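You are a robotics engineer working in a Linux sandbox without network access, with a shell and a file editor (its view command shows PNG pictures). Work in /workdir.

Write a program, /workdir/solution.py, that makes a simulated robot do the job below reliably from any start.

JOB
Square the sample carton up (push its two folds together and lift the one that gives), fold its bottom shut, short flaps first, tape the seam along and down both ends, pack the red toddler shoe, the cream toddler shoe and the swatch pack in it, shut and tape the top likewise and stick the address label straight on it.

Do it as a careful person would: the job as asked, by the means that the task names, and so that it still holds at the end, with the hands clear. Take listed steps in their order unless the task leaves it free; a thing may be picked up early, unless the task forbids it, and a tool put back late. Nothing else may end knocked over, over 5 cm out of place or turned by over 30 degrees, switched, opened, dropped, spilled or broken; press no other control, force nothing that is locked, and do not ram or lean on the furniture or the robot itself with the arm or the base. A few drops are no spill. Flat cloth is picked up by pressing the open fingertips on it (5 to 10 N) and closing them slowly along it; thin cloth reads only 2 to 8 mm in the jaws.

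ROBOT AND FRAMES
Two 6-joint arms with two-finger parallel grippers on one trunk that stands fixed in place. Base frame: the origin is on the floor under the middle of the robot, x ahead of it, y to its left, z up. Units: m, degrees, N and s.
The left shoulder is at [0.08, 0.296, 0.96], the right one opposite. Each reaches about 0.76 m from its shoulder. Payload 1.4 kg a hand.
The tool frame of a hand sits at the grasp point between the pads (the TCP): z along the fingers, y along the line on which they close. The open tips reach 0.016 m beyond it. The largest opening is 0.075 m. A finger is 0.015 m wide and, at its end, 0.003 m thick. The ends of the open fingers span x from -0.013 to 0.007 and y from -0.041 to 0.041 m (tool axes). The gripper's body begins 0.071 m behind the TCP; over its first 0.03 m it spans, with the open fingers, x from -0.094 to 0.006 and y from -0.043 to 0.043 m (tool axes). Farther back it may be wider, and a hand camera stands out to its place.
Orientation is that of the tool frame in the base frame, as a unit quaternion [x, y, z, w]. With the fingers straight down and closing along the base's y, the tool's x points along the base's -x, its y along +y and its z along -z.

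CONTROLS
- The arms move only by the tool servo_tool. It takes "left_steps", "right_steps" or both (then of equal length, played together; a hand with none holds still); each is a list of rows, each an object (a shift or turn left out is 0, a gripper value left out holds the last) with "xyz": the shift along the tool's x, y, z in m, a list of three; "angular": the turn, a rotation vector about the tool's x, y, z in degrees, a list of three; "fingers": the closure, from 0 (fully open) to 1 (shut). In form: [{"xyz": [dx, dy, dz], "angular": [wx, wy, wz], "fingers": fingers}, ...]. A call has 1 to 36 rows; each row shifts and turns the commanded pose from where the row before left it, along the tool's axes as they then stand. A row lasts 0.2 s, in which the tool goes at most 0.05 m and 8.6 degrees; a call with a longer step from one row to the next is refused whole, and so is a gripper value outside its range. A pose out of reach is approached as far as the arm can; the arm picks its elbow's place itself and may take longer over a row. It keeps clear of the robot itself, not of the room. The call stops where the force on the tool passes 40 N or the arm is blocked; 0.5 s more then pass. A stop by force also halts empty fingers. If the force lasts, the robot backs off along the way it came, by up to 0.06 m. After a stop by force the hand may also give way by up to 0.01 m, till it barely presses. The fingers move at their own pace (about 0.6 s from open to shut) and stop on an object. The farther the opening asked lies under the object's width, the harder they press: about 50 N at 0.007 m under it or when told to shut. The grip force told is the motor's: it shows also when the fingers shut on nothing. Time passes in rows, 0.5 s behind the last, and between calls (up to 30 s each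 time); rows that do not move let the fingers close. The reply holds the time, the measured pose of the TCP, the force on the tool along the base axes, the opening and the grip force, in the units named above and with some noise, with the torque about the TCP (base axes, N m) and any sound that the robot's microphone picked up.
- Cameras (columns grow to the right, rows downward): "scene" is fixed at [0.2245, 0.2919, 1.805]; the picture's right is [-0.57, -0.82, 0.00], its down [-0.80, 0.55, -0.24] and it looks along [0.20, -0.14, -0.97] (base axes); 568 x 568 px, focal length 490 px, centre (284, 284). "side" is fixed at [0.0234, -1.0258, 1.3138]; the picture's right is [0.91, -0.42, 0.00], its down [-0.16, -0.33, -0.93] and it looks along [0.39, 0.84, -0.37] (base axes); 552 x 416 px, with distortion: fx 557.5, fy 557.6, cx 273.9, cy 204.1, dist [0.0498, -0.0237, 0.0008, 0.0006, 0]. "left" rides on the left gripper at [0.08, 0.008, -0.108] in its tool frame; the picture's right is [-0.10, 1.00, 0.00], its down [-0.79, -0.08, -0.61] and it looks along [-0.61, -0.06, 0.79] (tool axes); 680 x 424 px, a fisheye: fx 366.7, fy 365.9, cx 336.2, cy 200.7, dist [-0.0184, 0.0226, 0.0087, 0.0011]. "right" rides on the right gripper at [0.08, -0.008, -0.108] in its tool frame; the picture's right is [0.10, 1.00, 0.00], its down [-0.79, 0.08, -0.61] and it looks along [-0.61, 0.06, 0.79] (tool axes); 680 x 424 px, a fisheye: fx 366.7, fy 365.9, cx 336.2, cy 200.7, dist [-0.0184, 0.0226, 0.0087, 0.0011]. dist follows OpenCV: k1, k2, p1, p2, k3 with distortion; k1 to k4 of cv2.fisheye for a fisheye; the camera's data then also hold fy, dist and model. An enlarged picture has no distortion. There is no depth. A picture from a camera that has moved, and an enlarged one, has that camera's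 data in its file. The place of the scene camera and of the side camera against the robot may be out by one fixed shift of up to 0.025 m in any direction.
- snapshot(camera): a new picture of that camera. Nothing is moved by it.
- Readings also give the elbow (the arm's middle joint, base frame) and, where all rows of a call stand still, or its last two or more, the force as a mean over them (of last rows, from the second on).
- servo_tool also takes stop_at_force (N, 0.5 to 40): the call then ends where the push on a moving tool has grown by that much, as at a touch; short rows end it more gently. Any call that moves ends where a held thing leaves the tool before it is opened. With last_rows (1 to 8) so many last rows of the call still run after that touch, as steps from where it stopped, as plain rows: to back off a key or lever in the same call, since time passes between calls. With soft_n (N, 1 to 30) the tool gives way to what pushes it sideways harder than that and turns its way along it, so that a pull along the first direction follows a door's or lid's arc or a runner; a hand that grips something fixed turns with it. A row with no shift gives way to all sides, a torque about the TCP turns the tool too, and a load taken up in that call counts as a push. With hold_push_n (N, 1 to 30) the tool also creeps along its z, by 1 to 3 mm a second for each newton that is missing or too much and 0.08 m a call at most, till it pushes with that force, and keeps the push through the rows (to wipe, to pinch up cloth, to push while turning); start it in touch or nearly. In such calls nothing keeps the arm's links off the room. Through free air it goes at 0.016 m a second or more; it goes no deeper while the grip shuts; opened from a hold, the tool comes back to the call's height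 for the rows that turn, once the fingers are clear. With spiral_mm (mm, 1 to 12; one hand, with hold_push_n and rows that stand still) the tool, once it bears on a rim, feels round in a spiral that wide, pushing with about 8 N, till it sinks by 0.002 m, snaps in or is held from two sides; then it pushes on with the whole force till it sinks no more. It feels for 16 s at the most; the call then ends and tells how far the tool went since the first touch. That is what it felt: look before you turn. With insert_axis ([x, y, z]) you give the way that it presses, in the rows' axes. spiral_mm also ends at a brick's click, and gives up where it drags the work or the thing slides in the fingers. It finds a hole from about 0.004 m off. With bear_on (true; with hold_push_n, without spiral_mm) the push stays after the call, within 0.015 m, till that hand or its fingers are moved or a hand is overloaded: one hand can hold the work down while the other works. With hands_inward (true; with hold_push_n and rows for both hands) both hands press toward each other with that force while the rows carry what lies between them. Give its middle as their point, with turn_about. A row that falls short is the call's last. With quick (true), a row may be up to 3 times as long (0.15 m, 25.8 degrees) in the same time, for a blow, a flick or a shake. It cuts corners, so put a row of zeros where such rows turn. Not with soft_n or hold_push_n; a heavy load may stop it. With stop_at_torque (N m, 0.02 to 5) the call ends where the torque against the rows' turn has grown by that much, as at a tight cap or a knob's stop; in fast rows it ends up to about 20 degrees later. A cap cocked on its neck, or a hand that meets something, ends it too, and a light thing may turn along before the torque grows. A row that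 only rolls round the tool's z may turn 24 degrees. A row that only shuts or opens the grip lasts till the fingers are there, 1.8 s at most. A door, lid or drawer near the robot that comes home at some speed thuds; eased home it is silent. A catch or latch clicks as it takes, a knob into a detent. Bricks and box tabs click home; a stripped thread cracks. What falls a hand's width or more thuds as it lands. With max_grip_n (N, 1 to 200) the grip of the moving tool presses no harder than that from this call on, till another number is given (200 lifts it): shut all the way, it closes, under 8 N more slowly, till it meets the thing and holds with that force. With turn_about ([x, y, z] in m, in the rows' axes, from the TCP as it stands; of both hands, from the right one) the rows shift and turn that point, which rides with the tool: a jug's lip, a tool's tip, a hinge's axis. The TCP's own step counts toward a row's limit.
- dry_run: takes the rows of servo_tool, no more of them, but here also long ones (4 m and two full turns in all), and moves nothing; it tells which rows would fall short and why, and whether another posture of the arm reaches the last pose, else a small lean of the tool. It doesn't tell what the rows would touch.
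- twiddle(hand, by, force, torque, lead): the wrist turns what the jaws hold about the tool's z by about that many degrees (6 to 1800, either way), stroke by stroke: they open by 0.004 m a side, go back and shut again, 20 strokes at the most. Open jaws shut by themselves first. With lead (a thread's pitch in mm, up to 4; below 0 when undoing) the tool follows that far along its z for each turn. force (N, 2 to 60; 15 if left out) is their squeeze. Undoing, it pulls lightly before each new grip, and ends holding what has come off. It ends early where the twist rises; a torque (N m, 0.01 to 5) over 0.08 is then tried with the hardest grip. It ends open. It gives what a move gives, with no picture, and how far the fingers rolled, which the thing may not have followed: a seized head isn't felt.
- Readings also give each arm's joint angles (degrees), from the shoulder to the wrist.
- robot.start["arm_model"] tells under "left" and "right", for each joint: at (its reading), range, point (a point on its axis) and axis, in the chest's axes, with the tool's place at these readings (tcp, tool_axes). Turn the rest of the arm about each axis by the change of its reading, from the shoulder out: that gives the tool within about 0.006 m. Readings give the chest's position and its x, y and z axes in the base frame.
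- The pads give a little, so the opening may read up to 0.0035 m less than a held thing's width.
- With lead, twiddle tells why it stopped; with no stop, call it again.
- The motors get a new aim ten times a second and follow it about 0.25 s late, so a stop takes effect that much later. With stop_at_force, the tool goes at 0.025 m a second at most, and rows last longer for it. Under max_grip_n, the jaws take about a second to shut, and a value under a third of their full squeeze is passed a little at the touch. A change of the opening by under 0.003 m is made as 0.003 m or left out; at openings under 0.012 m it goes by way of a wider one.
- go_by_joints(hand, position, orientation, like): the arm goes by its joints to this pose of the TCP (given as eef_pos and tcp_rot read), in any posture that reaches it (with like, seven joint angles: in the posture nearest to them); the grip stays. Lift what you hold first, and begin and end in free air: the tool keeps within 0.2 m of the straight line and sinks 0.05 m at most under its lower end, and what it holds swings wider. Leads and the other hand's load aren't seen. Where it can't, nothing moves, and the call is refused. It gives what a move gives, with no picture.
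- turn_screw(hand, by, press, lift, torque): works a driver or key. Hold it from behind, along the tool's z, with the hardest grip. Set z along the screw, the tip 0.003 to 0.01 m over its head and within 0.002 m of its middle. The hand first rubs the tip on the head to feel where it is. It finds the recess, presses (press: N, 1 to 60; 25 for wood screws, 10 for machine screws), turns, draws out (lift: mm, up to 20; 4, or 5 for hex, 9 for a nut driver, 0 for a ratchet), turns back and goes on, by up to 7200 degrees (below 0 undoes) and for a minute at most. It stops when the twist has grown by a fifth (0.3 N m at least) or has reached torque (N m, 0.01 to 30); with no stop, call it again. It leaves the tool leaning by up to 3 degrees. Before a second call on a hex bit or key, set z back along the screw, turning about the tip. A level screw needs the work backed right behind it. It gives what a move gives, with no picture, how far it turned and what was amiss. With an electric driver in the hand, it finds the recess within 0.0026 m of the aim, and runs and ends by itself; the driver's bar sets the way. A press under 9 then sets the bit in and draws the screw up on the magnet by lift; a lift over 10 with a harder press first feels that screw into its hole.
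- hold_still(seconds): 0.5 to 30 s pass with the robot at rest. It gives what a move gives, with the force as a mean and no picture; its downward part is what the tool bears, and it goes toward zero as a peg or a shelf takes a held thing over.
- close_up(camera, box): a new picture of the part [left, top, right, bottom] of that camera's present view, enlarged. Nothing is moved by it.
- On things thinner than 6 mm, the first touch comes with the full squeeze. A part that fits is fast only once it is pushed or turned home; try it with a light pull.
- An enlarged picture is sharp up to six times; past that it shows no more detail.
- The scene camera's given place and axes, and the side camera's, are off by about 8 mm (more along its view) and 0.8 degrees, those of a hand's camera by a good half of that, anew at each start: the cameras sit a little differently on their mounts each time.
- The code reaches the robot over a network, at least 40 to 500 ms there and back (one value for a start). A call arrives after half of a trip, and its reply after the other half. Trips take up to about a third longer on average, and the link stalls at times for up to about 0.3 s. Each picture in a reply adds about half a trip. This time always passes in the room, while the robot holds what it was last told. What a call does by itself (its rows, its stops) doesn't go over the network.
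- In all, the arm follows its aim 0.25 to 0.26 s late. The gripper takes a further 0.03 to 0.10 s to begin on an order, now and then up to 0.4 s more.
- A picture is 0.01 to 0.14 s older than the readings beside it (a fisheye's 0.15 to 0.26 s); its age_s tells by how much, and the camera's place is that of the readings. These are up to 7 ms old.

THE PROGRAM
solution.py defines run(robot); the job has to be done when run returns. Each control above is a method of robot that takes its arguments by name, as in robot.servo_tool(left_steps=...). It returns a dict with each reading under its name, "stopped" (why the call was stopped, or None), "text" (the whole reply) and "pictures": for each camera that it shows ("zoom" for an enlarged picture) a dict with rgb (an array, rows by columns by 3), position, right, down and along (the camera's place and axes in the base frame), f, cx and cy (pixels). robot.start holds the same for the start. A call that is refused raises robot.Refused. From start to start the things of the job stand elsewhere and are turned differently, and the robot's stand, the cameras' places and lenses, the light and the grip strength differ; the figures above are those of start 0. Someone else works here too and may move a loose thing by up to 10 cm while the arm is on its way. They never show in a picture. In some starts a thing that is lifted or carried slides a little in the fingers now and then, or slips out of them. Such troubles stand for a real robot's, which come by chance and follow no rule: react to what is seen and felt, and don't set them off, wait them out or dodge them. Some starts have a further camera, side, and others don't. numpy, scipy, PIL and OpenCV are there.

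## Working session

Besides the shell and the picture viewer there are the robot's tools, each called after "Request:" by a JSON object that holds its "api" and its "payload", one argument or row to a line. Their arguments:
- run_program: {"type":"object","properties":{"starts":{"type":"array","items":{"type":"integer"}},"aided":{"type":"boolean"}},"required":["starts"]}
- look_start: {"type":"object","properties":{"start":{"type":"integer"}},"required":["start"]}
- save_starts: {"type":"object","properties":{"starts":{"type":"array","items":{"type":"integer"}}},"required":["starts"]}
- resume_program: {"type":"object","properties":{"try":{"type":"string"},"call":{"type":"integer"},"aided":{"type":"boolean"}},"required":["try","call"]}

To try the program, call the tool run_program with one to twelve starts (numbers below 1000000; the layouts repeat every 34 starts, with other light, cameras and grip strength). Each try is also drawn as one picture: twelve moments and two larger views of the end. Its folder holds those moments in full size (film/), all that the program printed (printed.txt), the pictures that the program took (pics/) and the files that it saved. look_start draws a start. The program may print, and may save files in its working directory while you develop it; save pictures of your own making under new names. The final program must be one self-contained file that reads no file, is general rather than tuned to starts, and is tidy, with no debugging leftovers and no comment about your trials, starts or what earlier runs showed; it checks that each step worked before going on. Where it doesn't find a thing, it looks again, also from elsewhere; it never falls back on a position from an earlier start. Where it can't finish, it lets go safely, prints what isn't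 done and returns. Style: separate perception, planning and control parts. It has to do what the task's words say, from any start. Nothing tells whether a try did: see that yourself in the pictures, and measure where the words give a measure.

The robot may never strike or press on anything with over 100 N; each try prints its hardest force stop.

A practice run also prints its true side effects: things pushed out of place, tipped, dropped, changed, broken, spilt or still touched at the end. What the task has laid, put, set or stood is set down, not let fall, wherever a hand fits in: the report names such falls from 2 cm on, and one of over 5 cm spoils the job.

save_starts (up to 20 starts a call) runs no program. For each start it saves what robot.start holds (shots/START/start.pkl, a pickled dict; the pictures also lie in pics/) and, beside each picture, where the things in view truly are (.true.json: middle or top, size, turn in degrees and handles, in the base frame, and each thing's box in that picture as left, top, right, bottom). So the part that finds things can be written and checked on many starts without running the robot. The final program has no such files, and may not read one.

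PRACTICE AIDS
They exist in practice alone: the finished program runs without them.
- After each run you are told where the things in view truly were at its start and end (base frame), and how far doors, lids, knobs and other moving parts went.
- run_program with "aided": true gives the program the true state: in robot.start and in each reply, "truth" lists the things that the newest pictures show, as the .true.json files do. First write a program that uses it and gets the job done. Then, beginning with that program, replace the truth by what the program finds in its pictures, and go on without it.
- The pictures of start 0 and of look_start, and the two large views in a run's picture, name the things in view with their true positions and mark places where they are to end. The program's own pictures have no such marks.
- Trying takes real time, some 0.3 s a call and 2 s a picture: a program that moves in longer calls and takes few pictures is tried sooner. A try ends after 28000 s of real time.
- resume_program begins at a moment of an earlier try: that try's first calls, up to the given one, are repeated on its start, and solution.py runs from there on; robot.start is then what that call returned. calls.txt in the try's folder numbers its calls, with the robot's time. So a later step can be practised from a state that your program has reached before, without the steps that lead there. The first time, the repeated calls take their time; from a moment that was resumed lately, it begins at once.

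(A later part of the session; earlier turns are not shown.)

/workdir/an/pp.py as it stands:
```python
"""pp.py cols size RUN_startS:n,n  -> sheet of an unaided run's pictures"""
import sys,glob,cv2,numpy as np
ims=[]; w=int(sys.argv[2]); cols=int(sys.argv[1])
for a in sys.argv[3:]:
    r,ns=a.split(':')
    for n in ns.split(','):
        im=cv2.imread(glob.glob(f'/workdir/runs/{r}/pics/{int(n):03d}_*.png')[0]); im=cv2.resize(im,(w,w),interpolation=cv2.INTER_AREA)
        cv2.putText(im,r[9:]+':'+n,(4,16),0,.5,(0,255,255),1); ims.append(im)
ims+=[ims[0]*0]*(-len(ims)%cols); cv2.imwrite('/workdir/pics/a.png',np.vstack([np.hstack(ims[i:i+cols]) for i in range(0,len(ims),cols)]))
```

```bash
cd /workdir && cat lf.sh; cat src/e_job.py
```

```text
#!/bin/bash
# lf.sh RUN STEP
for d in /workdir/runs/$1_start*; do echo "## ${d##*start}"; sed -n "/^=== $2 /,/^=== $(($2+1)) /p" $d/trace.txt | grep -v "pic \|settle\|follow\|===\|EASE\|GO \|SEE\|come\.\|travel" | sed 's/push_flaps.fold.//; s/^ *[0-9]* *[0-9]*s //; s/  */ /g; s/ t-89//' | cut -c1-120; done

# ======================================================================================================
# JOB
# ======================================================================================================

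FINDERS = {'gun': find_gun, 'label': find_label_on_feeder, 'red shoe': find_red_shoe, 'cream shoe': find_cream_shoe,
           'swatch pack': find_swatch}
SIGHTS = ((25, 30, 0), (0, 12, 0), (-5, 5, 45), (25, 10, 90), (5, 30, 90))
TRIES = 8
FLAP_BEGUN, FLAP_DOWN = 28, 40
ROLLER_SWAYS, GRASP_SWAYS = (0, 0.007, -0.007, 0.012, -0.012), (0, 0, 0.009, -0.009, 0.017, -0.017)


class GivenUp(Trouble):
    """A step has failed in all of its tries."""


def retried(step):
    """A step that is begun anew after a mishap."""
    def tries(job, *arguments):
        for mishaps in itertools.count():
            job.mishaps = mishaps
            try:
                return step(job, *arguments)
            except GivenUp:
                raise
            except Trouble as trouble:
                if mishaps == TRIES - 1:
                    raise GivenUp(trouble) from trouble
                print(f'Trying again: {trouble}.')
            job.let_go()
            if job.carton:
                job.see_carton(job.carton, *job.hoped)

    return tries


def feasible(stroke, limit=2):
    if stroke.strain > limit:
        raise Trouble('the arms have no room for it')
    return stroke


def carry(phases, names, old, new):
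    """Makes phases follow work that has gone from one place to another."""
    for name in names:
        phases[name] = {hand: [aim.carried(old, new) for aim in path] for hand, path in phases[name].items()}


class Missed(Trouble):
    """The fingers have shut on something of the wrong width."""


class Stubbed(Trouble):
    """A finger has come down on the thing that it was to pass."""


@dataclass
class Held:
    """A thing in a hand, with the phases that take it from its place and balls round it."""
    name: str
    hand: str
    phases: dict
    balls: np.ndarray


@dataclass
class Trim:
    """What a way is shifted by after it has gone amiss: to either side in turn, farther on, and higher up."""
    offsets: tuple
    sways: int = 0
    farther: float = 0.0
    higher: float = 0.0

    @property
    def aside(self):
        return self.offsets[self.sways % len(self.offsets)]


class Job:
    def __init__(self, robot):
        self.arms, self.eyes = Arms(robot), Eyes(robot)
        self.bench = Bench((0, 1), {})
        self.carton = self.station = self.held = self.gun_home = None
        self.hoped, self.mishaps = [], 0
        self.flaps_free = self.strip_laid = self.gun_taken = False
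        self.roller_trim, self.grasp_trim, self.label_bite = Trim(ROLLER_SWAYS), Trim(GRASP_SWAYS), 0.011

    def steps(self):
        return [('find the things', self.survey),
                ('square the carton up', self.square),
                ('stand it bottom up', self.stand_up),
                ('fold the short bottom flaps', partial(self.fold_short_flaps, 152)),
                ('fold the long bottom flaps', self.fold_long_flaps),
                ('tape the bottom', self.tape),
                ('turn the carton over', self.turn_over),
                ('pack the swatch pack', partial(self.pack, 'swatch pack', (0.081, 0))),
                ('turn the free end to the right', self.turn_round),
                ('pack the red shoe', partial(self.pack, 'red shoe', (0.041, 0.034))),
                ('pack the cream shoe', partial(self.pack, 'cream shoe', (0.041, -0.031))),
                ('fold the short top flaps', partial(self.fold_short_flaps, 110)),
                ('fold the long top flaps', self.fold_long_flaps),
                ('tape the top', self.tape),
                ('stick the label on', self.stick_label),
                ('press the label down', self.press_label)]

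    # --- Getting about ---

    def load(self, hand):
        return self.held.balls if self.held and self.held.hand == hand else NO_BALLS

    def balls(self, *hands):
        arms = self.arms
        return np.vstack([arm_balls(hand, arms.true_joints(hand), arms.opening(hand), self.load(hand)) for hand in hands or SIDE])

    def travel(self, goals):
        """Takes hands to their goals round all that stands in the way: together if they can, else one by one."""
        arms = self.arms
        carried = [self.held.name] if self.held and self.held.name != 'label' else []
        boxes = self.bench.boxes(*carried) + (self.carton.boxes() if self.carton else [UNSEEN_THINGS])

        def route(hand, other):
            goal = goals[hand]
            return find_route(hand, arms.true_joints(hand), inverse(hand, goal.tcp, goal.axes)[0].clip(JOINT_LOW, JOINT_HIGH),
                              max(goal.opening, arms.opening(hand)), self.load(hand), boxes, other)

        def swept(hand, way):
            return arm_balls(hand, way, FULL_OPENING, self.load(hand))

        def aims(hand, way):
            """The fingers stay as they are until they are well away."""
            early = replace(goals[hand], opening=arms.aim[hand].opening)
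            return [aim_of(hand, joints, early if index < len(way) / 2 else goals[hand]) for index, joints in enumerate(way)] + [goals[hand]]

        def follow(ways):
            every = 3 if max(np.abs(np.diff(way, axis=0)).max() for way in ways.values()) < 2.5 else 1
            arms.move({hand: aims(hand, way[every:-1:every]) for hand, way in ways.items()}, step=0.025 if self.held else 0.04, swing=8)

        if len(goals) == 2:
            ways = {hand: route(hand, NO_BALLS)[0] for hand in goals}
            first, second = (swept(*item) for item in ways.items())
            gaps = gap_between(first, second)
            out_of_step = np.r_[gap_between(first[3:], second[:-3]), gap_between(first[:-3], second[3:])]
            if min(*gaps, *out_of_step) > min(0.03, gaps[0] - 0.003, gaps[-1] - 0.003):
                return follow(ways)
        for hand in sorted(goals, key=lambda hand: -SIDE[hand] * (goals[hand].tcp - arms.pose(hand)[0])[1]):
            follow({hand: route(hand, self.balls(of_hand(hand, 'right', 'left')))[0]})

    def stand_aside(self, *hands, swing=55):
        self.travel({hand: aside(hand, swing) for hand in hands or SIDE})

    def come(self, paths):
        self.travel({hand: path[0] for hand, path in paths.items()})
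        if any(path[1:] for path in paths.values()):
            self.arms.move({hand: path[1:] or path for hand, path in paths.items()}, step=0.018)
        self.arms.settle(*paths)
        if any(np.linalg.norm(self.arms.lag(hand)) > 0.025 for hand in paths):
            raise Blocked('a hand does not get to its place')

    def ready(self, plan):
        """The stroke of a plan; the carton is first shifted if it overhangs the table or the arms have too little room."""
        def in_place():
            planned, overhang = plan(self.carton, self.bench), -self.bench.room_for(self.carton)[0]
            return replace(planned, strain=max(planned.strain, min(overhang / 0.025, 1.9)))

        stroke = in_place()
        for _ in range(2):
            better = stroke if stroke.sound else best_place(plan, self.carton, self.bench)
            if better.strain > stroke.strain - 0.15:
                break
            self.shift(better.place)
            stroke = in_place()
        return feasible(stroke)

    def draw_back(self):
        """Both hands stop pushing and leave the work the way their fingers came."""
        def way_out(hand):
            aim, empty = self.arms.where(hand), not self.held or self.held.hand != hand
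            if empty:
                aim = replace(aim, weight=0.0, opening=min(self.arms.opening(hand) + 0.008, FULL_OPENING))
            if isinstance(self.carton, Carton) and self.carton.upper == OPEN and self.carton.hollow().distance(aim.tcp) < -0.015:
                way = [aim.shifted(UP * (self.carton.rim + FLAP + 0.05 - aim.tcp[2]))]
            else:
                way = [aim.shifted(UP * up - aim.axes[:, 2] * back * empty) for up, back in ((0.004, 0.05), (0.04, 0.06))]
            return [aim] + [within_reach(hand, clear) for clear in way]

        with suppress(Blocked):
            self.arms.work({hand: way_out(hand) for hand in SIDE})

    def let_go(self):
        """Frees the hands after a mishap; what they still hold goes back to its place."""
        for _ in range(3):
            if self.held and not self.holds(self.held.name, self.held.hand):
                self.held = None
            self.draw_back()
            with suppress(Blocked):
                if self.held:
                    self.put_back()
                return self.stand_aside()
        raise Trouble('the hands do not get free')

    # --- Looking ---

    def look(self, centre, radius):
        return self.eyes.zoom(centre, radius, self.balls())

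    def hand_view(self, hand):
        return self.eyes.hand_view(hand, self.arms.pose(hand), self.arms.read_pose(hand))

    def see_carton(self, *states):
        """Finds the carton in one of these states, the first being the one expected."""
        self.carton = states[0]
        for swing, radius, least in ((None, 0.25, 0.86), (45, 0.28, 0.8), (85, 0.42, 0.8)):
            if swing:
                self.stand_aside(swing=swing)
            look = self.look(at_height(self.carton.centre, TABLE + 0.08), radius + 0.04 * isinstance(self.carton, FlatCarton))
            found = find_carton(look, *states, least=least)
            if found:
                break
        found = found or find_carton(look, *states, bent=True)
        if not found:
            raise Trouble('the carton is not as it should be')
        fallen = isinstance(found, Carton) and found.lying and found.shear < -82
        self.carton, self.hoped = found.flattened() if fallen else found, []

    def long_flap_angles(self):
        for swing in (None, 60, 95):
            if swing:
                self.stand_aside(swing=swing)
            look = self.look(self.carton.middle, 0.25)
            angles = [flap_angle(look, self.carton, way * self.carton.across) for way in (-1, 1)]
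            if None not in angles:
                return angles
        raise Trouble('the flaps are not to be seen')

    def search(self, known):
        """Looks for a thing: where it was, then all over the table with the arms out of the way, then from the hands."""
        if known:
            yield self.look(known.centre, 0.2)
        for swing in (95, 60):
            self.stand_aside(swing=swing)
            if known:
                yield self.look(known.centre, 0.25)
            yield from (self.look(np.array([x, y, TABLE]), 0.3) for y in (0.42, 0.15, -0.12, -0.4) for x in (0.44, 0.68))
        spots = [np.array([x, y, TABLE]) for y in (0.42, 0.17, -0.4) for x in (0.33, 0.46, 0.6)]
        for spot in [known.centre] + spots if known else spots:
            stroke = plan_peek(spot, self.bench, self.carton.boxes())
            if stroke.strain < 1:
                (hand,) = stroke.phases['come']
                self.come(stroke.phases['come'])
                yield self.eyes.from_above(self.hand_view(hand))

    def see_thing(self, name, looks=()):
        for look in itertools.chain(looks, self.search(self.bench.things.get(name))):
            found = FINDERS[name](look)
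            if found:
                self.bench.things[name] = found
                return found
        raise Trouble(f'the {name} is nowhere to be seen')

    @retried
    def calibrate(self):
        arms, eyes = self.arms, self.eyes
        for swing in (70, 100):
            self.stand_aside(swing=swing)
            flat = find_flat_carton(eyes.overview(self.balls())) or find_flat_carton(self.look(np.array([0.45, -0.1, TABLE]), 0.4))
            if flat:
                break
        else:
            raise Trouble('the carton is nowhere to be seen')
        hand_looks = {hand: [] for hand in SIDE}
        for angles in SIGHTS:
            stroke = plan_sight(flat, self.bench, *angles)
            with suppress(Blocked):
                if stroke.strain < 1.5:
                    self.come(stroke.phases['come'])
                    for hand in SIDE:
                        hand_looks[hand].append((eyes.as_read(hand), arms.joints(hand)))
        if len(hand_looks['left']) < 3:
            raise Trouble('the hands do not get a sight of the carton')
        self.stand_aside(swing=95)
        scene_look = self.look(flat.centre, 0.29)
        still = find_carton(scene_look, flat)
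        if not still or np.linalg.norm(still.centre - flat.centre) > 0.012:
            raise Trouble('the carton has moved')
        calibration = Calibration(still, scene_look, hand_looks)
        if calibration.solve() < 0.55:
            raise Trouble('the cameras disagree about the carton')
        arms.correct(calibration.arm_error)
        eyes.scene_error, eyes.mount_error = calibration.scene_error, calibration.mount_error
        self.carton = calibration.flat

    def survey(self):
        self.calibrate()
        self.bench.edge = find_table_edge(self.eyes.overview(self.balls()))
        looks = [self.look(np.array([0.46, y, TABLE]), 0.28) for y in (0.32, -0.38)]
        for name in FINDERS:
            self.see_thing(name, looks)
        self.gun_home = self.bench.things['gun']

    # --- Taking things ---

    def holds(self, name, hand):
        least, most = self.bench.things[name].GRIPPED
        return least < self.arms.opening(hand) < most

    def grasp(self, name, phases, widest=FULL_OPENING):
        arms, (hand,) = self.arms, phases['grasp']
        self.come(phases['reach'])
        arms.move(phases['grasp'], step=0.01)
        if np.linalg.norm(arms.lag(hand)) > 0.014:
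            raise Stubbed(f'the fingers do not get round the {name}')
        arms.settle(hand)
        self.pinch(name, phases, widest)

    def pinch(self, name, phases, widest=FULL_OPENING):
        arms, (hand,) = self.arms, phases['grasp']
        arms.grip(hand, 0, self.bench.things[name].SQUEEZE)
        arms.wait(0.5)
        if not self.holds(name, hand) or arms.opening(hand) > widest:
            self.release(phases)
            raise Missed(f'the fingers missed the {name}')

    def lift(self, held, paths, step=0.012):
        self.held = held
        self.arms.work(paths, step)
        if not self.holds(held.name, held.hand):
            raise Trouble(f'the {held.name} slipped out')

    def open_hand(self, hand, opening):
        self.arms.relieve(hand)
        self.arms.grip(hand, opening)
        self.held = None

    def release(self, phases):
        """Opens the fingers and takes the hand back the way that it came for a thing."""
< truncated lines 340-503 >
...  raise Trouble('a flap does not go down')

    def hope_for_flaps(self, short, near, far):
        """After a mishap, either long flap may or may not have been folded."""
        outcomes = itertools.product(*({old, new} for old, new in zip(self.carton.upper[1:], (near, far))))
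        self.hoped = [replace(self.carton, upper=(short, *long)) for long in outcomes]

    def fold(self, stroke):
        """Folds flaps and keeps them down for a while, so that they spring back less."""
        arms = self.arms
        *work, (_, ease), (_, go) = stroke.phases.items()
        self.hope_for_flaps(*stroke.result.upper)
        for phase in work:
            self.push_flaps(*phase)
        arms.wait(14)
        arms.work(ease)
        arms.move(go, step=0.02)
        self.see_carton(stroke.result)

    @retried
    def fold_short_flaps(self, bend):
        """Both at once; after a mishap, one at a time and with the long flaps bent out of their way."""
        backings = SIDE if self.mishaps else [None]
        if self.mishaps:
            self.handle(self.ready(partial(plan_spread, bend=min(14 + 3 * self.mishaps, 26))))
        if self.carton.upper == self.carton.lower == OPEN:
            self.handle(plan_bend(self.carton, self.bench))
        for backing in backings:
            self.fold(self.ready(partial(plan_short_flaps, bend=bend, backing=backing)))

    def straddle(self):
        """Folds one long flap after the other. The first draws the carton along, so it is looked at again in between."""
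        stroke = self.ready(plan_straddle)
        phases = stroke.phases
        self.hope_for_flaps(*SPRUNG)
        for name in ('come', 'hold', 'work', 'leave'):
            self.push_flaps(name, phases.pop(name))
        drawn = replace(self.carton.moved(*-0.014 * self.carton.across[:2]), upper=(90, 0, 57))
        self.stand_aside('right', swing=30)
        self.carton = find_carton(self.look(drawn.middle, 0.25), drawn, least=0.8, most_hidden=0.45) or drawn
        carry(phases, set(phases) - {'yield'}, stroke.place, self.carton)
        self.fold(Stroke(phases, result=replace(self.carton, upper=SPRUNG)))

    @retried
    def fold_long_flaps(self):
        """Till both stay so far down that a hand from above will shut them."""
        short, *long = self.carton.upper
        if self.mishaps or any(long):
            long = self.long_flap_angles()
            self.see_carton(replace(self.carton, upper=(short, *long)))
        if min(long) > FLAP_DOWN:
            return
        if max(long) <= FLAP_BEGUN and (short < 85 or self.mishaps):
            self.straddle()
        else:
            self.fold(self.ready(plan_long_flaps))
        if min(self.long_flap_angles()) <= FLAP_DOWN:
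            raise Trouble('a long flap stands up again')

    # --- Taping ---

    def tape(self):
        """Two strips that overlap in the middle of the seam, each running down one end."""
        self.flaps_free = True
        self.tape_left_half()
        self.tidy_gun()
        self.turn_round()
        self.tape_left_half()
        self.tidy_gun()

    def tidy_gun(self):
        """Fetches a gun that has slipped on its way back. If that fails, the work can go on until the gun is needed again."""
        try:
            if self.gun_taken:
                self.gun_at_hand()
        except GivenUp as trouble:
            print(f'The tape gun is not back in its place: {trouble}.')
            self.let_go()

    @retried
    def gun_at_hand(self):
        """Finds the gun. Where someone else has put it is its new home; one that has fallen is first brought back."""
        for _ in range(6):
            self.stand_aside('left', swing=95 if self.gun_taken else 55)
            gun = self.see_thing('gun')
            if not gun.cant and not self.gun_taken or gun.is_like(self.gun_home):
                break
            for name, known in self.bench.things.items():
                self.bench.things[name] = FINDERS[name](self.look(known.centre, 0.25)) or known
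            stroke = self.ready(partial(plan_fetch_gun, home=self.gun_home))
            if stroke.result.is_like(gun):
                break
            self.fetch_gun(stroke)
        else:
            raise Trouble('the gun does not lie right')
        self.gun_taken = False
        if np.linalg.norm((gun.centre - self.gun_home.centre)[:2]) > 0.028:
            self.gun_home = gun

    def fetch_gun(self, stroke):
        """The fingers go down as far as they can, for the gun may have fallen on something."""
        arms, phases = self.arms, stroke.phases
        self.come(phases['reach'])
        arms.work(phases['grasp'], 0.008)
        arms.relieve('left')
        self.gun_taken = True
        self.pinch('gun', phases)
        self.lift(Held('gun', 'left', phases, stroke.load), phases['lift'])
        self.travel({'left': phases['over']['left'][0]})
        arms.work(phases['lay'], 0.008)
        opened, *away = phases['go']['left']
        self.open_hand('left', opened.opening)
        self.bench.things['gun'] = stroke.result
        arms.work({'left': away})

    @retried
    def tape_left_half(self):
        trim = self.roller_trim
        if not self.strip_laid:
            if self.mishaps and self.flaps_free:
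                self.fold_long_flaps()
            self.gun_at_hand()
            self.use_gun()
        laid, self.strip_laid = self.strip_laid, False
        end, *seam = taped(self.look(self.carton.middle, 0.2), self.carton, self.carton.top)[:6]
        if not end or not all(seam):
            trim.farther = min(trim.farther + 0.005 * (not end), 0.012)
            trim.sways += not all(seam) or trim.farther > 0.007
            raise Trouble('the tape does not cover the seam')
        self.carton = replace(self.carton, upper=SHUT, shear=0.0)
        if not laid:
            raise Trouble('the tape does not run down the end')

    def use_gun(self):
        """The right hand holds the flaps shut while the left takes the gun, lays a strip and puts the gun back."""
        arms = self.arms
        stroke = self.ready(plan_tape)
        phases, (tilt, make_phases) = stroke.phases, stroke.result
        self.come(phases['come'])
        arms.work(phases['hold'], 0.006)
        if arms.lag('right')[2] < -0.014:
            raise Trouble('the flaps do not shut')
        self.hoped, self.carton = [self.carton], replace(self.carton, upper=SHUT, shear=0.0)
        self.grasp('gun', phases, widest=0.028)
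        self.bench.things['gun'], self.gun_taken = self.gun_home, True
        self.lift(Held('gun', 'left', gun_phases(self.gun_home, tilt), stroke.load), phases['lift'])
        trim = self.roller_trim
        for _ in range(0 if self.strip_laid else 3):
            self.come(make_phases(tilt)['over'])
            middle, axes = Hold.at(Gun.GRIP, tilt).pose(*arms.pose('left'))
            droop, slide = find_held_gun(self.look(middle + axes @ Gun.ROLL, 0.11), middle, axes)
            tilt += 0.8 * droop
            rips = self.lay_strip(make_phases(tilt), self.carton.across * trim.aside - slide)
            if rips is None:
                trim.higher -= 0.009
            elif rips < 2:
                trim.sways += 1
            elif rips == 2:
                trim.higher += 0.006
            else:
                self.strip_laid = True
                break
        self.put_back()
        self.gun_taken = False
        arms.work(phases['release'], 0.008)
        self.see_carton(self.carton, *self.hoped)

    def lay_strip(self, phases, offset):
        """Runs the roller along the seam and down the end.

        Tells how often tape was heard to unroll on the way down, or None if the roller met the end too high and ran back over it.
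        """
        arms, trim, out, across = self.arms, self.roller_trim, -self.carton.along, self.carton.across
        lead, rise, heard = 0.0, 0.0, ''

        def roll(paths, shift=ZERO):
            nonlocal lead, heard
            arms.work({**paths, 'left': [aim.shifted(offset + shift + across * lead + UP * rise) for aim in paths['left']]}, 0.006, 3)
            lead, heard = np.clip(0.4 * lead + 0.6 * arms.lag('left') @ across, -0.012, 0.012), heard + arms.heard
            self.flaps_free &= 'rip' not in heard

        def rips():
            return heard[heard.find('rip'):].split('snap')[0].count('rip')

        arms.move({'left': [phases['over']['left'][-1].shifted(offset)]}, step=0.006)
        for name in ('press', 'seam', 'end'):
            roll(phases[name], out * (trim.farther + np.clip(arms.lag('left') @ out, -0.015, 0.015)) * (name == 'end'))
            if np.linalg.norm(arms.lag('left')) > 0.035:
                trim.farther -= 0.007
                raise Trouble('the roller has left the carton')
        rise = trim.higher - arms.lag('left')[2].clip(-0.012, 0.012)
        roll(phases['round'])
        heard = ''
        roll(phases['lean'])
        sunk, leg = arms.lag('left')[2], phases['leg']['left']
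        overrun = np.linalg.norm(arms.lag('left')) > 0.03 and sunk < 0.015
        if overrun:
            arms.work({'left': [arms.where('left')]})
            roll(phases['round'])
        else:
            if sunk > 0.001:
                roll({'left': phases['lean']['left'][-1:]}, UP * min(sunk + 0.003, 0.012))
            for aim in leg:
                roll({'left': [aim]})
                if arms.point('left')[2] < leg[-1].point[2] + rise - 0.006:
                    break
            if rips() == 2:
                roll({'left': [aim]}, -UP * 0.011)
        roll(phases['ease'])
        arms.work(phases['cut'], 0.015)
        arms.move(phases['go'], step=0.02)
        return None if overrun else rips()

    # --- Packing and labelling ---

    @retried
    def pack(self, name, spot):
        arms, trim, is_shoe = self.arms, self.grasp_trim, 'shoe' in name
        self.stand_aside(swing=95)
        if self.carton.hollow().distance(self.see_thing(name).centre) < 0:
            del self.bench.things[name]
            return
        plan = partial(plan_pack, name=name, spot=spot, heelward=trim.farther * is_shoe, sway=trim.aside)
        for _ in range(2):
            if not plan(self.carton, self.bench).reaches('reach', 'grasp'):
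                self.draw_near(name)
        stroke = self.ready(plan)
        phases = stroke.phases
        self.stand_aside('right', swing=95)

        def near_end():
            (middle, axes), (length, _, height) = stroke.result.pose(*arms.pose('left')), self.bench.things[name].SIZE
            return self.hand_view('left'), middle + axes @ (0.022 - length / 2, 0, -height / 2)

        try:
            self.grasp(name, phases)
        except (Missed, Stubbed) as mishap:
            trim.farther = min(trim.farther + 0.006 * isinstance(mishap, Missed), 0.012)
            trim.sways += 1
            raise
        self.lift(Held(name, 'left', phases, stroke.load), phases['lift'])
        lifted = near_end() if is_shoe else None
        self.come(phases['over'])
        if lifted and is_background([lifted, near_end()]):
            raise Trouble(f'the {name} is held too near its end')
        for aim in phases['lower']['left']:
            arms.move({'left': [aim]}, step=0.012)
            if arms.lag('left')[2] < -0.015 and arms.point('left')[2] > TABLE + 0.065:
                raise Trouble(f'the {name} does not go in')
        arms.work(phases['set'], 0.004)
        if not self.holds(name, 'left'):
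            raise Trouble(f'the {name} slipped out')
        arms.grip('left', phases['go']['left'][0].opening)
        self.held, self.grasp_trim = None, Trim(GRASP_SWAYS)
        del self.bench.things[name]
        arms.work(phases['go'], 0.015)
        self.see_carton(self.carton)

    def draw_near(self, name):
        phases = feasible(plan_draw_near(self.carton, self.bench, name)).phases
        self.come(phases['come'])
        self.arms.work(phases['work'], 0.008)
        self.stand_aside(swing=95)
        self.see_thing(name)

    def see_label(self, shape=Label.sheet):
        label, self.carton = find_label_on_carton(self.look(self.carton.middle, 0.2), self.carton, shape)
        return label

    @retried
    def stick_label(self):
        arms = self.arms
        self.stand_aside(swing=95)
        if self.mishaps and self.see_label():
            return
        self.see_thing('label')
        stroke = self.ready(partial(plan_label, bite=self.label_bite))
        phases = stroke.phases
        self.stand_aside('left')
        try:
            self.grasp('label', phases)
        except Missed:
            self.label_bite -= 0.006
            raise
        self.lift(Held('label', 'right', phases, np.array([[0, 0, 0.06, 0.05]])), phases['lift'], 0.006)
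        self.come(phases['over'])
        self.held.balls = NO_BALLS
        if find_label_on_feeder(self.look(self.bench.things['label'].centre, 0.22)):
            self.held, self.label_bite = None, self.label_bite + 0.005
            raise Trouble('the fingers missed the label')
        self.lay_label_straight(phases, stroke.result)
        arms.work(phases['touch'], 0.006)
        carry(phases, ('near', 'pin', 'unpin'), stroke.place, self.carton)
        self.come(phases['near'])
        arms.work(phases['pin'], 0.006)
        arms.grip('right', 0.011)
        self.held = None
        arms.work(phases['go'], 0.006)
        arms.work(phases['unpin'])

    def lay_label_straight(self, phases, lay):
        """The label twists in the fingers as it is peeled off, so it is laid loosely, looked at, and lifted again if it lies askew."""
        for last in [False] * 4 + [True]:
            self.arms.move(phases['lay'], step=0.008)
            seen, wanted = self.see_label(Label.held_sheet), lay(self.carton)
            if last or not seen or abs(seen.heading - wanted.heading) < 1.5 and abs((seen.centre - wanted.centre) @ wanted.across) < 0.006:
                return
            self.arms.move({'right': phases['lay']['right'][::-1]}, step=0.008)
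            carry(phases, ('lay', 'touch', 'go'), seen, wanted)

    @retried
    def press_label(self):
        self.stand_aside()
        label = self.see_label()
        if label:
            spot = (label.centre - self.carton.centre)[:2] @ self.carton.axes[:2, :2]
            self.handle(self.ready(partial(plan_press_label, spot=spot)))
            self.stand_aside()
            label = self.see_label()
        if not label or abs(label.heading - self.carton.heading) > 8:
            raise GivenUp('the label does not sit straight on the carton')


def run(robot):
    job = Job(robot)
    steps = job.steps()
    for done, (_, step) in enumerate(steps):
        try:
            step()
        except (Trouble, robot.Refused) as trouble:
            with suppress(Trouble, robot.Refused):
                job.let_go()
            print(f'Stopped: {trouble}. Not done: {", ".join(name for name, _ in steps[done:])}.')
            return
    print('The carton is packed, taped and labelled.')
```

```bash
cd /workdir && sed -n 338,505p src/e_job.py
```

```text
        way = (phases['reach'][hand] + phases['grasp'][hand])[::-1]
        self.open_hand(hand, way[0].opening)
        self.arms.move({hand: way[1:]}, step=0.02)

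    def put_back(self):
        hand, phases = self.held.hand, self.held.phases
        self.come({hand: phases['lift'][hand][::-1]})
        self.arms.work({hand: [replace(phases['grasp'][hand][-1], opening=0)]}, 0.006)
        self.release(phases)

    # --- Moving the carton ---

    def handle(self, stroke, *outcomes):
        """Plays a stroke that needs no feeling, and looks at what came of it: its result, another of the outcomes, or nothing."""
        come, *work, go = stroke.phases.values()
        self.come(come)
        self.hoped = [stroke.result, *outcomes]
        for paths in work:
            self.arms.work(paths)
        self.arms.move(go, step=0.02)
        self.see_carton(*self.hoped, self.carton)

    def drag(self, stroke):
        """Slides the flat carton; the hands lead by as much as its friction holds them back."""
        def led(hand, aim):
            """No hand is sent much lower than it has got, for the carton may lie on something."""
            return aim.shifted(lead[hand] + UP * max(arms.point(hand)[2] - 0.015 - aim.point[2], 0))

        arms, lead, flat = self.arms, {hand: ZERO for hand in SIDE}, stroke.result
        self.come(stroke.phases['come'])
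        self.hoped = [flat] if isinstance(self.carton, FlatCarton) else [flat.opened(40), flat.opened(20), flat]
        for aims in zip(*stroke.phases['pull'].values()):
            arms.work({hand: [led(hand, aim)] for hand, aim in zip(SIDE, aims)}, 0.007)
            for hand, aim in zip(SIDE, aims):
                lead[hand] = at_height(lead[hand] + 0.7 * (aim.point - arms.point(hand)), 0).clip(-0.045, 0.045)
        rise = stroke.phases['go']['left'][0].point - stroke.phases['pull']['left'][-1].point
        arms.work({hand: [arms.where(hand), arms.where(hand).shifted(rise)] for hand in SIDE})
        self.carton = self.hoped[0]
        self.stand_aside()
        self.see_carton(*self.hoped)

    @retried
    def shift(self, goal):
        """Brings the carton as close to the goal as the hands can."""
        def distance(carton):
            carton = carton.flattened() if flat else carton
            return math.hypot((goal.heading - carton.heading) / 7, np.linalg.norm((goal.centre - carton.centre)[:2]) / 0.016)

        flat = isinstance(goal, FlatCarton)
        for _ in range(7):
            if distance(self.carton) < 1:
                return
            stroke = (plan_drag if flat else plan_shift)(self.carton, self.bench, goal)
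            if distance(stroke.result) > distance(self.carton) - 0.5:
                return
            (self.drag if flat else self.handle)(stroke)

    def turn_round(self):
        heading = self.carton.heading + 180
        for liked in (self.carton.centre, self.station.centre, self.station.centre - AHEAD * 0.04):
            self.shift(replace(self.carton, centre=turning_spot(liked, self.bench), heading=heading))
            if abs(self.carton.heading - heading) < 60:
                self.carton = self.carton.moved(0, 0, -180)
                return
        raise Trouble('the carton does not turn round')

    @retried
    def stand_up(self):
        arms = self.arms
        beside_gun = np.array([0.4, self.bench.things['gun'].centre[1] - 0.25, TABLE])
        self.station = plan_tape(Carton(beside_gun, -85, SHUT), self.bench, movable=True).place
        if isinstance(self.carton, FlatCarton) or self.carton.lying:
            self.square()
            stroke = feasible(plan_stand(self.carton, self.bench, self.station), 3)
            phases, (hand,) = stroke.phases, stroke.phases['come']
            self.stand_aside(of_hand(hand, 'right', 'left'))
            self.hoped = [stroke.result, replace(self.carton, shear=-40)]
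            self.come(phases['come'])
            if arms.lag(hand)[2] < -0.008:
                raise Trouble('a finger rests on the flap')
            arms.move(phases['grasp'], step=0.01)
            arms.settle(hand)
            arms.work(phases['hook'], 0.008)
            arms.grip(hand, 0, 25)
            if arms.opening(hand) < 0.0015:
                arms.move({hand: (phases['come'][hand] + phases['grasp'][hand])[::-1]})
                raise Trouble('the fingers missed the flap')
            arms.work(phases['swing'])
            arms.grip(hand, 0.03)
            arms.work(phases['set'], 0.006)
            arms.move(phases['go'], step=0.015)
            self.see_carton(*self.hoped, self.carton)
        if isinstance(self.carton, FlatCarton) or self.carton.lying:
            raise Trouble('the carton did not stand up')

    @retried
    def turn_over(self):
        """By quarter turns, in which the carton may also roll on between the fingertips."""
        for _ in range(5):
            if self.carton.upper == OPEN and not self.carton.lying:
                return
            stroke = self.ready(partial(plan_tip, goal=self.station))
            self.handle(stroke, stroke.result.tipped())
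        raise Trouble('the carton did not turn over')

    # --- Folding ---

    @retried
    def square(self):
        arms = self.arms
        if isinstance(self.carton, Carton) and abs(self.carton.shear) < 15:
            return
        stroke = self.ready(plan_square)
        phases, along = stroke.phases, self.carton.along
        felt = {hand: ZERO for hand in SIDE}
        self.hoped = [stroke.result] + [replace(stroke.result, shear=shear) for shear in (-45, -65)]

        def work(paths, step=0.012, effort=1):
            arms.work({hand: [aim.shifted(felt[hand], push=aim.push * effort) for aim in path] for hand, path in paths.items()}, step)

        def closing():
            """How much the hands still lack of their way toward each other."""
            return (arms.lag('left') - arms.lag('right')) @ along

        if isinstance(self.carton, FlatCarton):
            self.come(phases['come'])
            work(phases['touch'], 0.005)
            if any(arms.lag(hand)[2] < -0.015 for hand in SIDE):
                raise Trouble('a fingertip does not get down beside its fold')
            work(phases['close'], 0.005)
            felt = {hand: -along * (arms.lag(hand) @ along) - UP * arms.lag(hand)[2].clip(-0.005, 0.005) for hand in SIDE}
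            if abs((felt['left'] - felt['right']) @ along) > 0.022:
                raise Trouble('the fingertips missed the folds')
            work(phases['lift'], 0.005)
            lifted = closing()
            if lifted < -0.04:
                raise Trouble('the fingertips lost the folds')
            work(phases['press'])
            work(phases['raise'])
            for effort in (1, 1.4, 1.9):
                work({hand: path[-1:] for hand, path in phases['raise'].items()}, effort=effort)
                if -0.045 < closing() < lifted + 0.0055 - 0.009 * (effort - 1):
                    break
            else:
                work({hand: [replace(path[-1], push=path[-1].push * share) for share in (1, 0)] for hand, path in phases['close'].items()})
                raise Trouble('the fold did not give')
            work(phases['open'], effort=effort)
            work(phases['regrip'])
        else:
            self.come({hand: [path[-1].shifted(UP * up) for up in (0.1, 0.003)] for hand, path in phases['regrip'].items()})
        for name in ('erect', 'bear', 'yield', 'overbend'):
            work(phases[name], 0.02 if name == 'yield' else 0.012)
        arms.wait(14)
        work(phases['ease'])
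        arms.move(phases['go'])
        self.see_carton(*self.hoped, self.carton)
        if isinstance(self.carton, FlatCarton) or abs(self.carton.shear) > 15:
            raise Trouble('the carton is not square')

    def push_flaps(self, name, paths):
        (self.come if name.startswith('come') else self.arms.work)(paths)
        if any(np.linalg.norm(self.arms.lag(hand)) > (0.015 if name in ('come', 'hold') else 0.028) for hand in paths):
            raise Trouble('a flap does not go down')

    def hope_for_flaps(self, short, near, far):
        """After a mishap, either long flap may or may not have been folded."""
        outcomes = itertools.product(*({old, new} for old, new in zip(self.carton.upper[1:], (near, far))))
        self.hoped = [replace(self.carton, upper=(short, *long)) for long in outcomes]
```

```bash
cd /workdir && grep -n "^def \|^class " src/c_planning.py; sed -n '/^def plan_pack/,/^def plan_label/p' src/c_planning.py
```

```text
24:def arm_balls(hand, joints, opening, load=NO_BALLS):
39:def balls_at(hand, aims):
44:def gap_to_boxes(balls, boxes):
48:def gap_between(first, second):
53:def gap_to_robot_and_table(balls):
60:class Bench:
85:class Stroke:
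134:def tune(build, place, bench, movable=False, but=(), **ranges):
157:def cheapest(strokes):
161:def best_place(plan, carton, bench):
177:def find_route(hand, start, goal, opening, load, boxes, other):
213:def aim_of(hand, joints, like):
218:def within_reach(hand, aim):
227:def aside(hand, swing):
232:def hand_axes(place, hand, pitch=0.0, lean=0.0, roll=0.0):
238:def both(aim, *keys, hands=tuple(SIDE)):
242:def of_hand(hand, left, right):
248:def line_of_sight(distance):
252:def plan_peek(spot, bench, work):
263:def plan_sight(flat, bench, pitch, lean, roll):
280:def plan_drag(carton, bench, goal):
303:def plan_square(carton, bench, movable=False):
369:def plan_stand(carton, bench, goal):
404:def plan_tip(carton, bench, goal, movable=False):
433:def plan_shift(carton, bench, goal):
471:def turning_spot(liked, bench):
489:def plan_bend(carton, bench):
507:def plan_short_flaps(carton, bench, bend, backing=None, movable=False):
531:def long_flap_aim(carton, hand, pitch, lean, along, angle, force, gap=0.006, radius=0.065):
540:def plan_spread(carton, bench, bend, movable=False):
556:def long_flaps_stroke(carton, left_pitch, right_pitch, left_lean, right_lean, backed=True):
595:def plan_long_flaps(carton, bench, movable=False):
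600:def astride_aim(carton, hand, lean, along, angle, press=0.0, hold=0.0, gap=0.0, back=0.0):
615:def plan_straddle(carton, bench, movable=False):
646:class Hold:
682:def gun_aim(tilt, point, axes, of=ZERO, borne=1.0, **more):
687:def gun_phases(gun, tilt):
694:def plan_carry_gun(carton, bench, home, rolled, movable):
725:def plan_fetch_gun(carton, bench, home, movable=False):
735:def tape_phases(carton, tilt, top_angle, leg_angle, lean, along):
768:def plan_tape(carton, bench, movable=False):
782:def plan_draw_near(carton, bench, name):
801:def plan_pack(carton, bench, name, spot, heelward, sway, movable=False):
841:def label_on(carton, along, across=-0.039, turned=0.0):
845:def press_aim(label, hand, pitch, lean, opening, along, up, force=0):
849:def plan_label(carton, bench, bite, movable=False):
883:def plan_press_label(carton, bench, spot, movable=False):
def plan_pack(carton, bench, name, spot, heelward, sway, movable=False):
    """Takes a thing by its sides and sets it down lengthwise in the carton, at spot = (along, across).
    If the hand has to be more upright in there than at the grip, one end lands first and the thing swivels in the jaws."""
    def build(carton, flip, tilt, inner_tilt, lean, grip, level, inset):
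        thing = bench.things[name].moved(0, 0, flip)
        length, _, height = thing.SIZE
        hold = Hold.at(np.array([grip * cos_sin(flip)[0], 0, max(0.004, 0.021 - height / 2)]), tilt)
        middle = bench.things[name].spot(0, sway, TABLE + height / 2 + 0.03 * abs(cos_sin(lean)[1]))
        taken = hold.aim(middle, thing.axes @ turn(AHEAD, lean), opening=FULL_OPENING)
        upward = unit(UP - taken.axes[:, 2])

        def inside(up, opening=0.0):
            along = np.interp(up, (0.008, 0.03, 0.06, 0.125, 0.155), spot[0] - np.array([0, 0.004, inset, inset, 0.035]))
            across = spot[1] * np.interp(up, (0.06, 0.12), (1, 0.3))
            axes = carton.axes @ turn(LEFTWARD, tilt - inner_tilt - np.interp(up, (0.14, 0.2), (0, level)))
            return hold.aim(carton.spot(along, across, TABLE + 2 * BOARD + height / 2 + up), axes, opening=opening)

        clear = 0.205 + length / 2 * abs(cos_sin(tilt - inner_tilt - level)[1])
        phases = {'reach': [taken.shifted(upward * 0.1), taken.shifted(upward * 0.06)],
                  'grasp': [taken.shifted(upward * 0.025), taken],
                  'lift': [taken.shifted(UP * 0.02, opening=0), taken.shifted(upward * 0.1, opening=0)],
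                  'over': [inside(clear)],
                  'lower': [inside(up) for up in (0.155, 0.125, 0.095, 0.06, 0.03, 0.008)],
                  'set': [inside(0)],
                  'go': [inside(up, thing.GRIPPED[1] + 0.003) for up in (0.005, 0.03, 0.06, 0.125, 0.155, 0.2)]}
        load = hold.balls([(x, 0, 0, height / 2 + 0.008) for x in np.linspace(-1, 1, 4) * (length / 2 - 0.015)])
        outside, within = np.split(balls_at('left', sum(phases.values(), []))[:, len(FINGER_BALLS):], [6])
        return Stroke({phase: {'left': path} for phase, path in phases.items()}, load=load, result=hold,
                      gaps=[*gap_to_boxes(outside, [carton.hollow()]), *gap_to_boxes(within, carton.surround()) + 0.006])

    return cheapest(tune(partial(build, flip=flip), carton, bench, movable, [name], tilt=(0, 14, 42, 2), inner_tilt=(3, 20, 32),
                         lean=(-22, 0, 22, 3), grip=np.subtract(bench.things[name].GRIPS, heelward), level=(0, 0, 25),
                         inset=(0.004, 0.022, 0.024)) for flip in (0, 180))


# --- The label ---

PINCH = np.array([-0.003, 0, 0.012])


def label_on(carton, along, across=-0.039, turned=0.0):
    return Label(carton.spot(along, across, carton.top + 0.002), carton.heading + turned)


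def press_aim(label, hand, pitch, lean, opening, along, up, force=0):
    return Aim(label.spot(along, 0, label.centre[2] + up), hand_axes(label, hand, pitch, lean, 90), opening, -UP * force, OUTER_CORNER)


def plan_label(carton, bench, bite, movable=False):
```

```bash
cd /workdir && sed -n '/^=== 9 /,$p' runs/108_start182/trace.txt | grep -v "settle\|follow" | cut -c1-170 | head -90
```

```text
=== 9 pack the red shoe (call 310, real 959s)
   pic 312 close_up scene
   SEE red shoe [437 327] 5.8 err [2 -3] 0.8  
314  831s come.handle              l[-3 -2 -2] r[0 2 0] c[412 -101 792] h-90 t89 w88 b:91,94,90,- t:1,0,1,-  
317  835s handle.SQUEEZE           l[-2 5 -5]f7 r[3 -1 3]f7 c[413 -105 792] h-90 t89 w88 b:91,94,90,90 t:1,0,-,0  
318  839s handle.WORK              l[-6 5 -5]f7 r[2 1 0]f7 c[372 -51 793] h-67 t89 w88 b:90,94,90,90 t:1,0,-,0  
319  841s handle.EASE              l[2 0 2] r[0 3 -2] c[372 -51 792] h-67 t89 w88 b:90,94,90,90 t:1,0,-,0  
320  843s handle.GO                l[-1 1 -1] r[0 2 2] c[372 -51 792] h-67 t89 w88 b:90,94,-,- t:1,0,1,0  
   pic 321 close_up scene
   SEE carton 0.3s [373 -54] -68.2 err [1 -3] -0.3  
   PLAN strain 0.29
324  855s come.grasp               l[2 2 2] c[372 -51 792] h-68 t89 w88 b:90,-,90,90 t:1,-,1,0  
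326  858s grasp.GRASP              l[2 1 -1] c[372 -51 792] h-67 t89 w88 b:90,94,90,90 t:1,-,1,0  
327 grip left 0.000 -> 0.0367 ('red shoe', True, 'in tool', '[-5 -3 6]', 'at', '[436 322 762]', 5.0, 1)
329  865s lift.take2.pack.LIFT     l[0 0 0] c[372 -51 792] h-68 t89 w88 b:90,-,90,90 t:1,-,1,0 H[39 -71 105] y36 t171 
!! Trying again: what the fingers held has left them.
330  868s draw_back.let_go         l[1 1 1] r[1 8 -1] c[372 -51 792] h-68 t89 w88 b:90,-,90,90 t:1,-,1,0  
   pic 332 close_up scene
   SEE carton 0.2s [373 -54] -68.4   
   pic 334 close_up scene
   SEE red shoe NONE   
   pic 336 close_up scene
   SEE red shoe NONE   
   pic 337 close_up scene
   SEE red shoe NONE   
   pic 338 close_up scene
   SEE red shoe NONE   
   pic 339 close_up scene
   SEE red shoe NONE   
   pic 340 close_up scene
   SEE red shoe NONE   
   pic 341 close_up scene
   pic 342 close_up scene
   SEE red shoe [696 -216] 84.0 err [282 -465] 48.0  BAD
!! Trying again: the arms have no room for it.
343  883s draw_back.let_go         l[-2 -4 2] r[2 8 -3] b:-,-,-,- t:-,-,-,-  
   pic 345 close_up scene
   SEE carton 0.2s [373 -53] -68.4   
   pic 347 close_up scene
   SEE red shoe [696 -217] 83.9 err [282 -466] 47.9  BAD
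!! Trying again: the arms have no room for it.
348  893s draw_back.let_go         l[-2 -2 0] r[2 8 -1] b:-,-,-,- t:-,-,-,-  
   pic 350 close_up scene
   SEE carton 0.2s [373 -53] -68.4   
   pic 352 close_up scene
   SEE red shoe [696 -217] 83.9 err [282 -466] 47.9  BAD
!! Trying again: the arms have no room for it.
353  903s draw_back.let_go         l[1 -2 0] r[3 6 -1] b:-,-,-,- t:-,-,-,-  
   pic 355 close_up scene
   SEE carton 0.2s [373 -53] -68.4   
   pic 357 close_up scene
   SEE red shoe [696 -217] 83.9 err [282 -466] 47.9  BAD
!! Trying again: the arms have no room for it.
358  914s draw_back.let_go         l[0 0 1] r[1 10 -4] b:-,-,-,- t:-,-,-,-  
   pic 360 close_up scene
   SEE carton 0.2s [373 -53] -68.4   
   pic 362 close_up scene
   SEE red shoe [696 -217] 83.9 err [282 -466] 47.9  BAD
!! Trying again: the arms have no room for it.
363  924s draw_back.let_go         l[-1 -1 -1] r[1 8 -2] b:-,-,-,- t:-,-,-,-  
   pic 365 close_up scene
   SEE carton 0.2s [373 -53] -68.4   
   pic 367 close_up scene
   SEE red shoe [696 -217] 83.8 err [282 -466] 47.8  BAD
!! Trying again: the arms have no room for it.
368  934s draw_back.let_go         l[-1 1 0] r[2 6 -1] b:-,-,-,- t:-,-,-,-  
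   pic 370 close_up scene
   SEE carton 0.2s [373 -53] -68.4   
   pic 372 close_up scene
   SEE red shoe [696 -217] 83.9 err [282 -466] 47.9  BAD
TROUBLE the arms have no room for it
!! FAILED 9 pack the red shoe GivenUp(Trouble('the arms have no room for it'))
   pic 373 snapshot scene
```

```bash
cd /workdir && python3 an/pp.py 2 640 108_start182:312,334,337,342 && sed -n '/^def find_red_shoe/,/^def find_swatch/p' src/b_perception.py; grep -n "^def \|^class " src/b_perception.py
```

```text
9:class View:
54:def edge_points(boxes, count=10):
62:def disc(radius):
66:def morph(mask, operation, radius):
70:def blobs(mask):
77:def filled(mask):
82:def hull(mask):
87:def signed_distance(mask):
92:def sample(image, pixels):
96:def outline_of(view, boxes):
103:def table_white(view):
120:class Look:
182:def nudged(thing, x):
187:def in_reach(place, farthest=0.78):
191:def find_flat_carton(look):
206:def find_carton(look, *states, least=0.62, most_hidden=0.25, bent=False):
255:def top_agrees(look, carton):
279:def taped(look, carton, z):
289:def flap_angle(look, carton, outward):
311:def find_gun(look):
326:def guns_with_handle(place, length):
334:def head_likeness(look, gun):
351:def find_held_gun(look, middle, axes):
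365:def heel_share(look, shoe, mask):
369:def as_shoe(look, mask, insole=None):
387:def find_red_shoe(look):
397:def find_cream_shoe(look):
413:def find_overturned_shoe(look):
425:def find_swatch(look):
436:def find_label_on_feeder(look):
457:def find_label_on_carton(look, carton, shape=Label.sheet):
472:def is_background(views):
479:def find_table_edge(look):
488:def find_fingertips(looks, camera):
503:class Calibration:
571:class Eyes:Traceback (most recent call last):
  File "/workdir/an/pp.py", line 7, in <module>
    im=cv2.imread(glob.glob(f'/workdir/runs/{r}/pics/{int(n):03d}_*.png')[0]); im=cv2.resize(im,(w,w),interpolation=cv2.INTER_AREA)
                  ~~~~~~~~~~~~~~~~~~~~~~~~~~~~~~~~~~~~~~~~~~~~~~~~~~~~~~~^^^
IndexError: list index out of range
```

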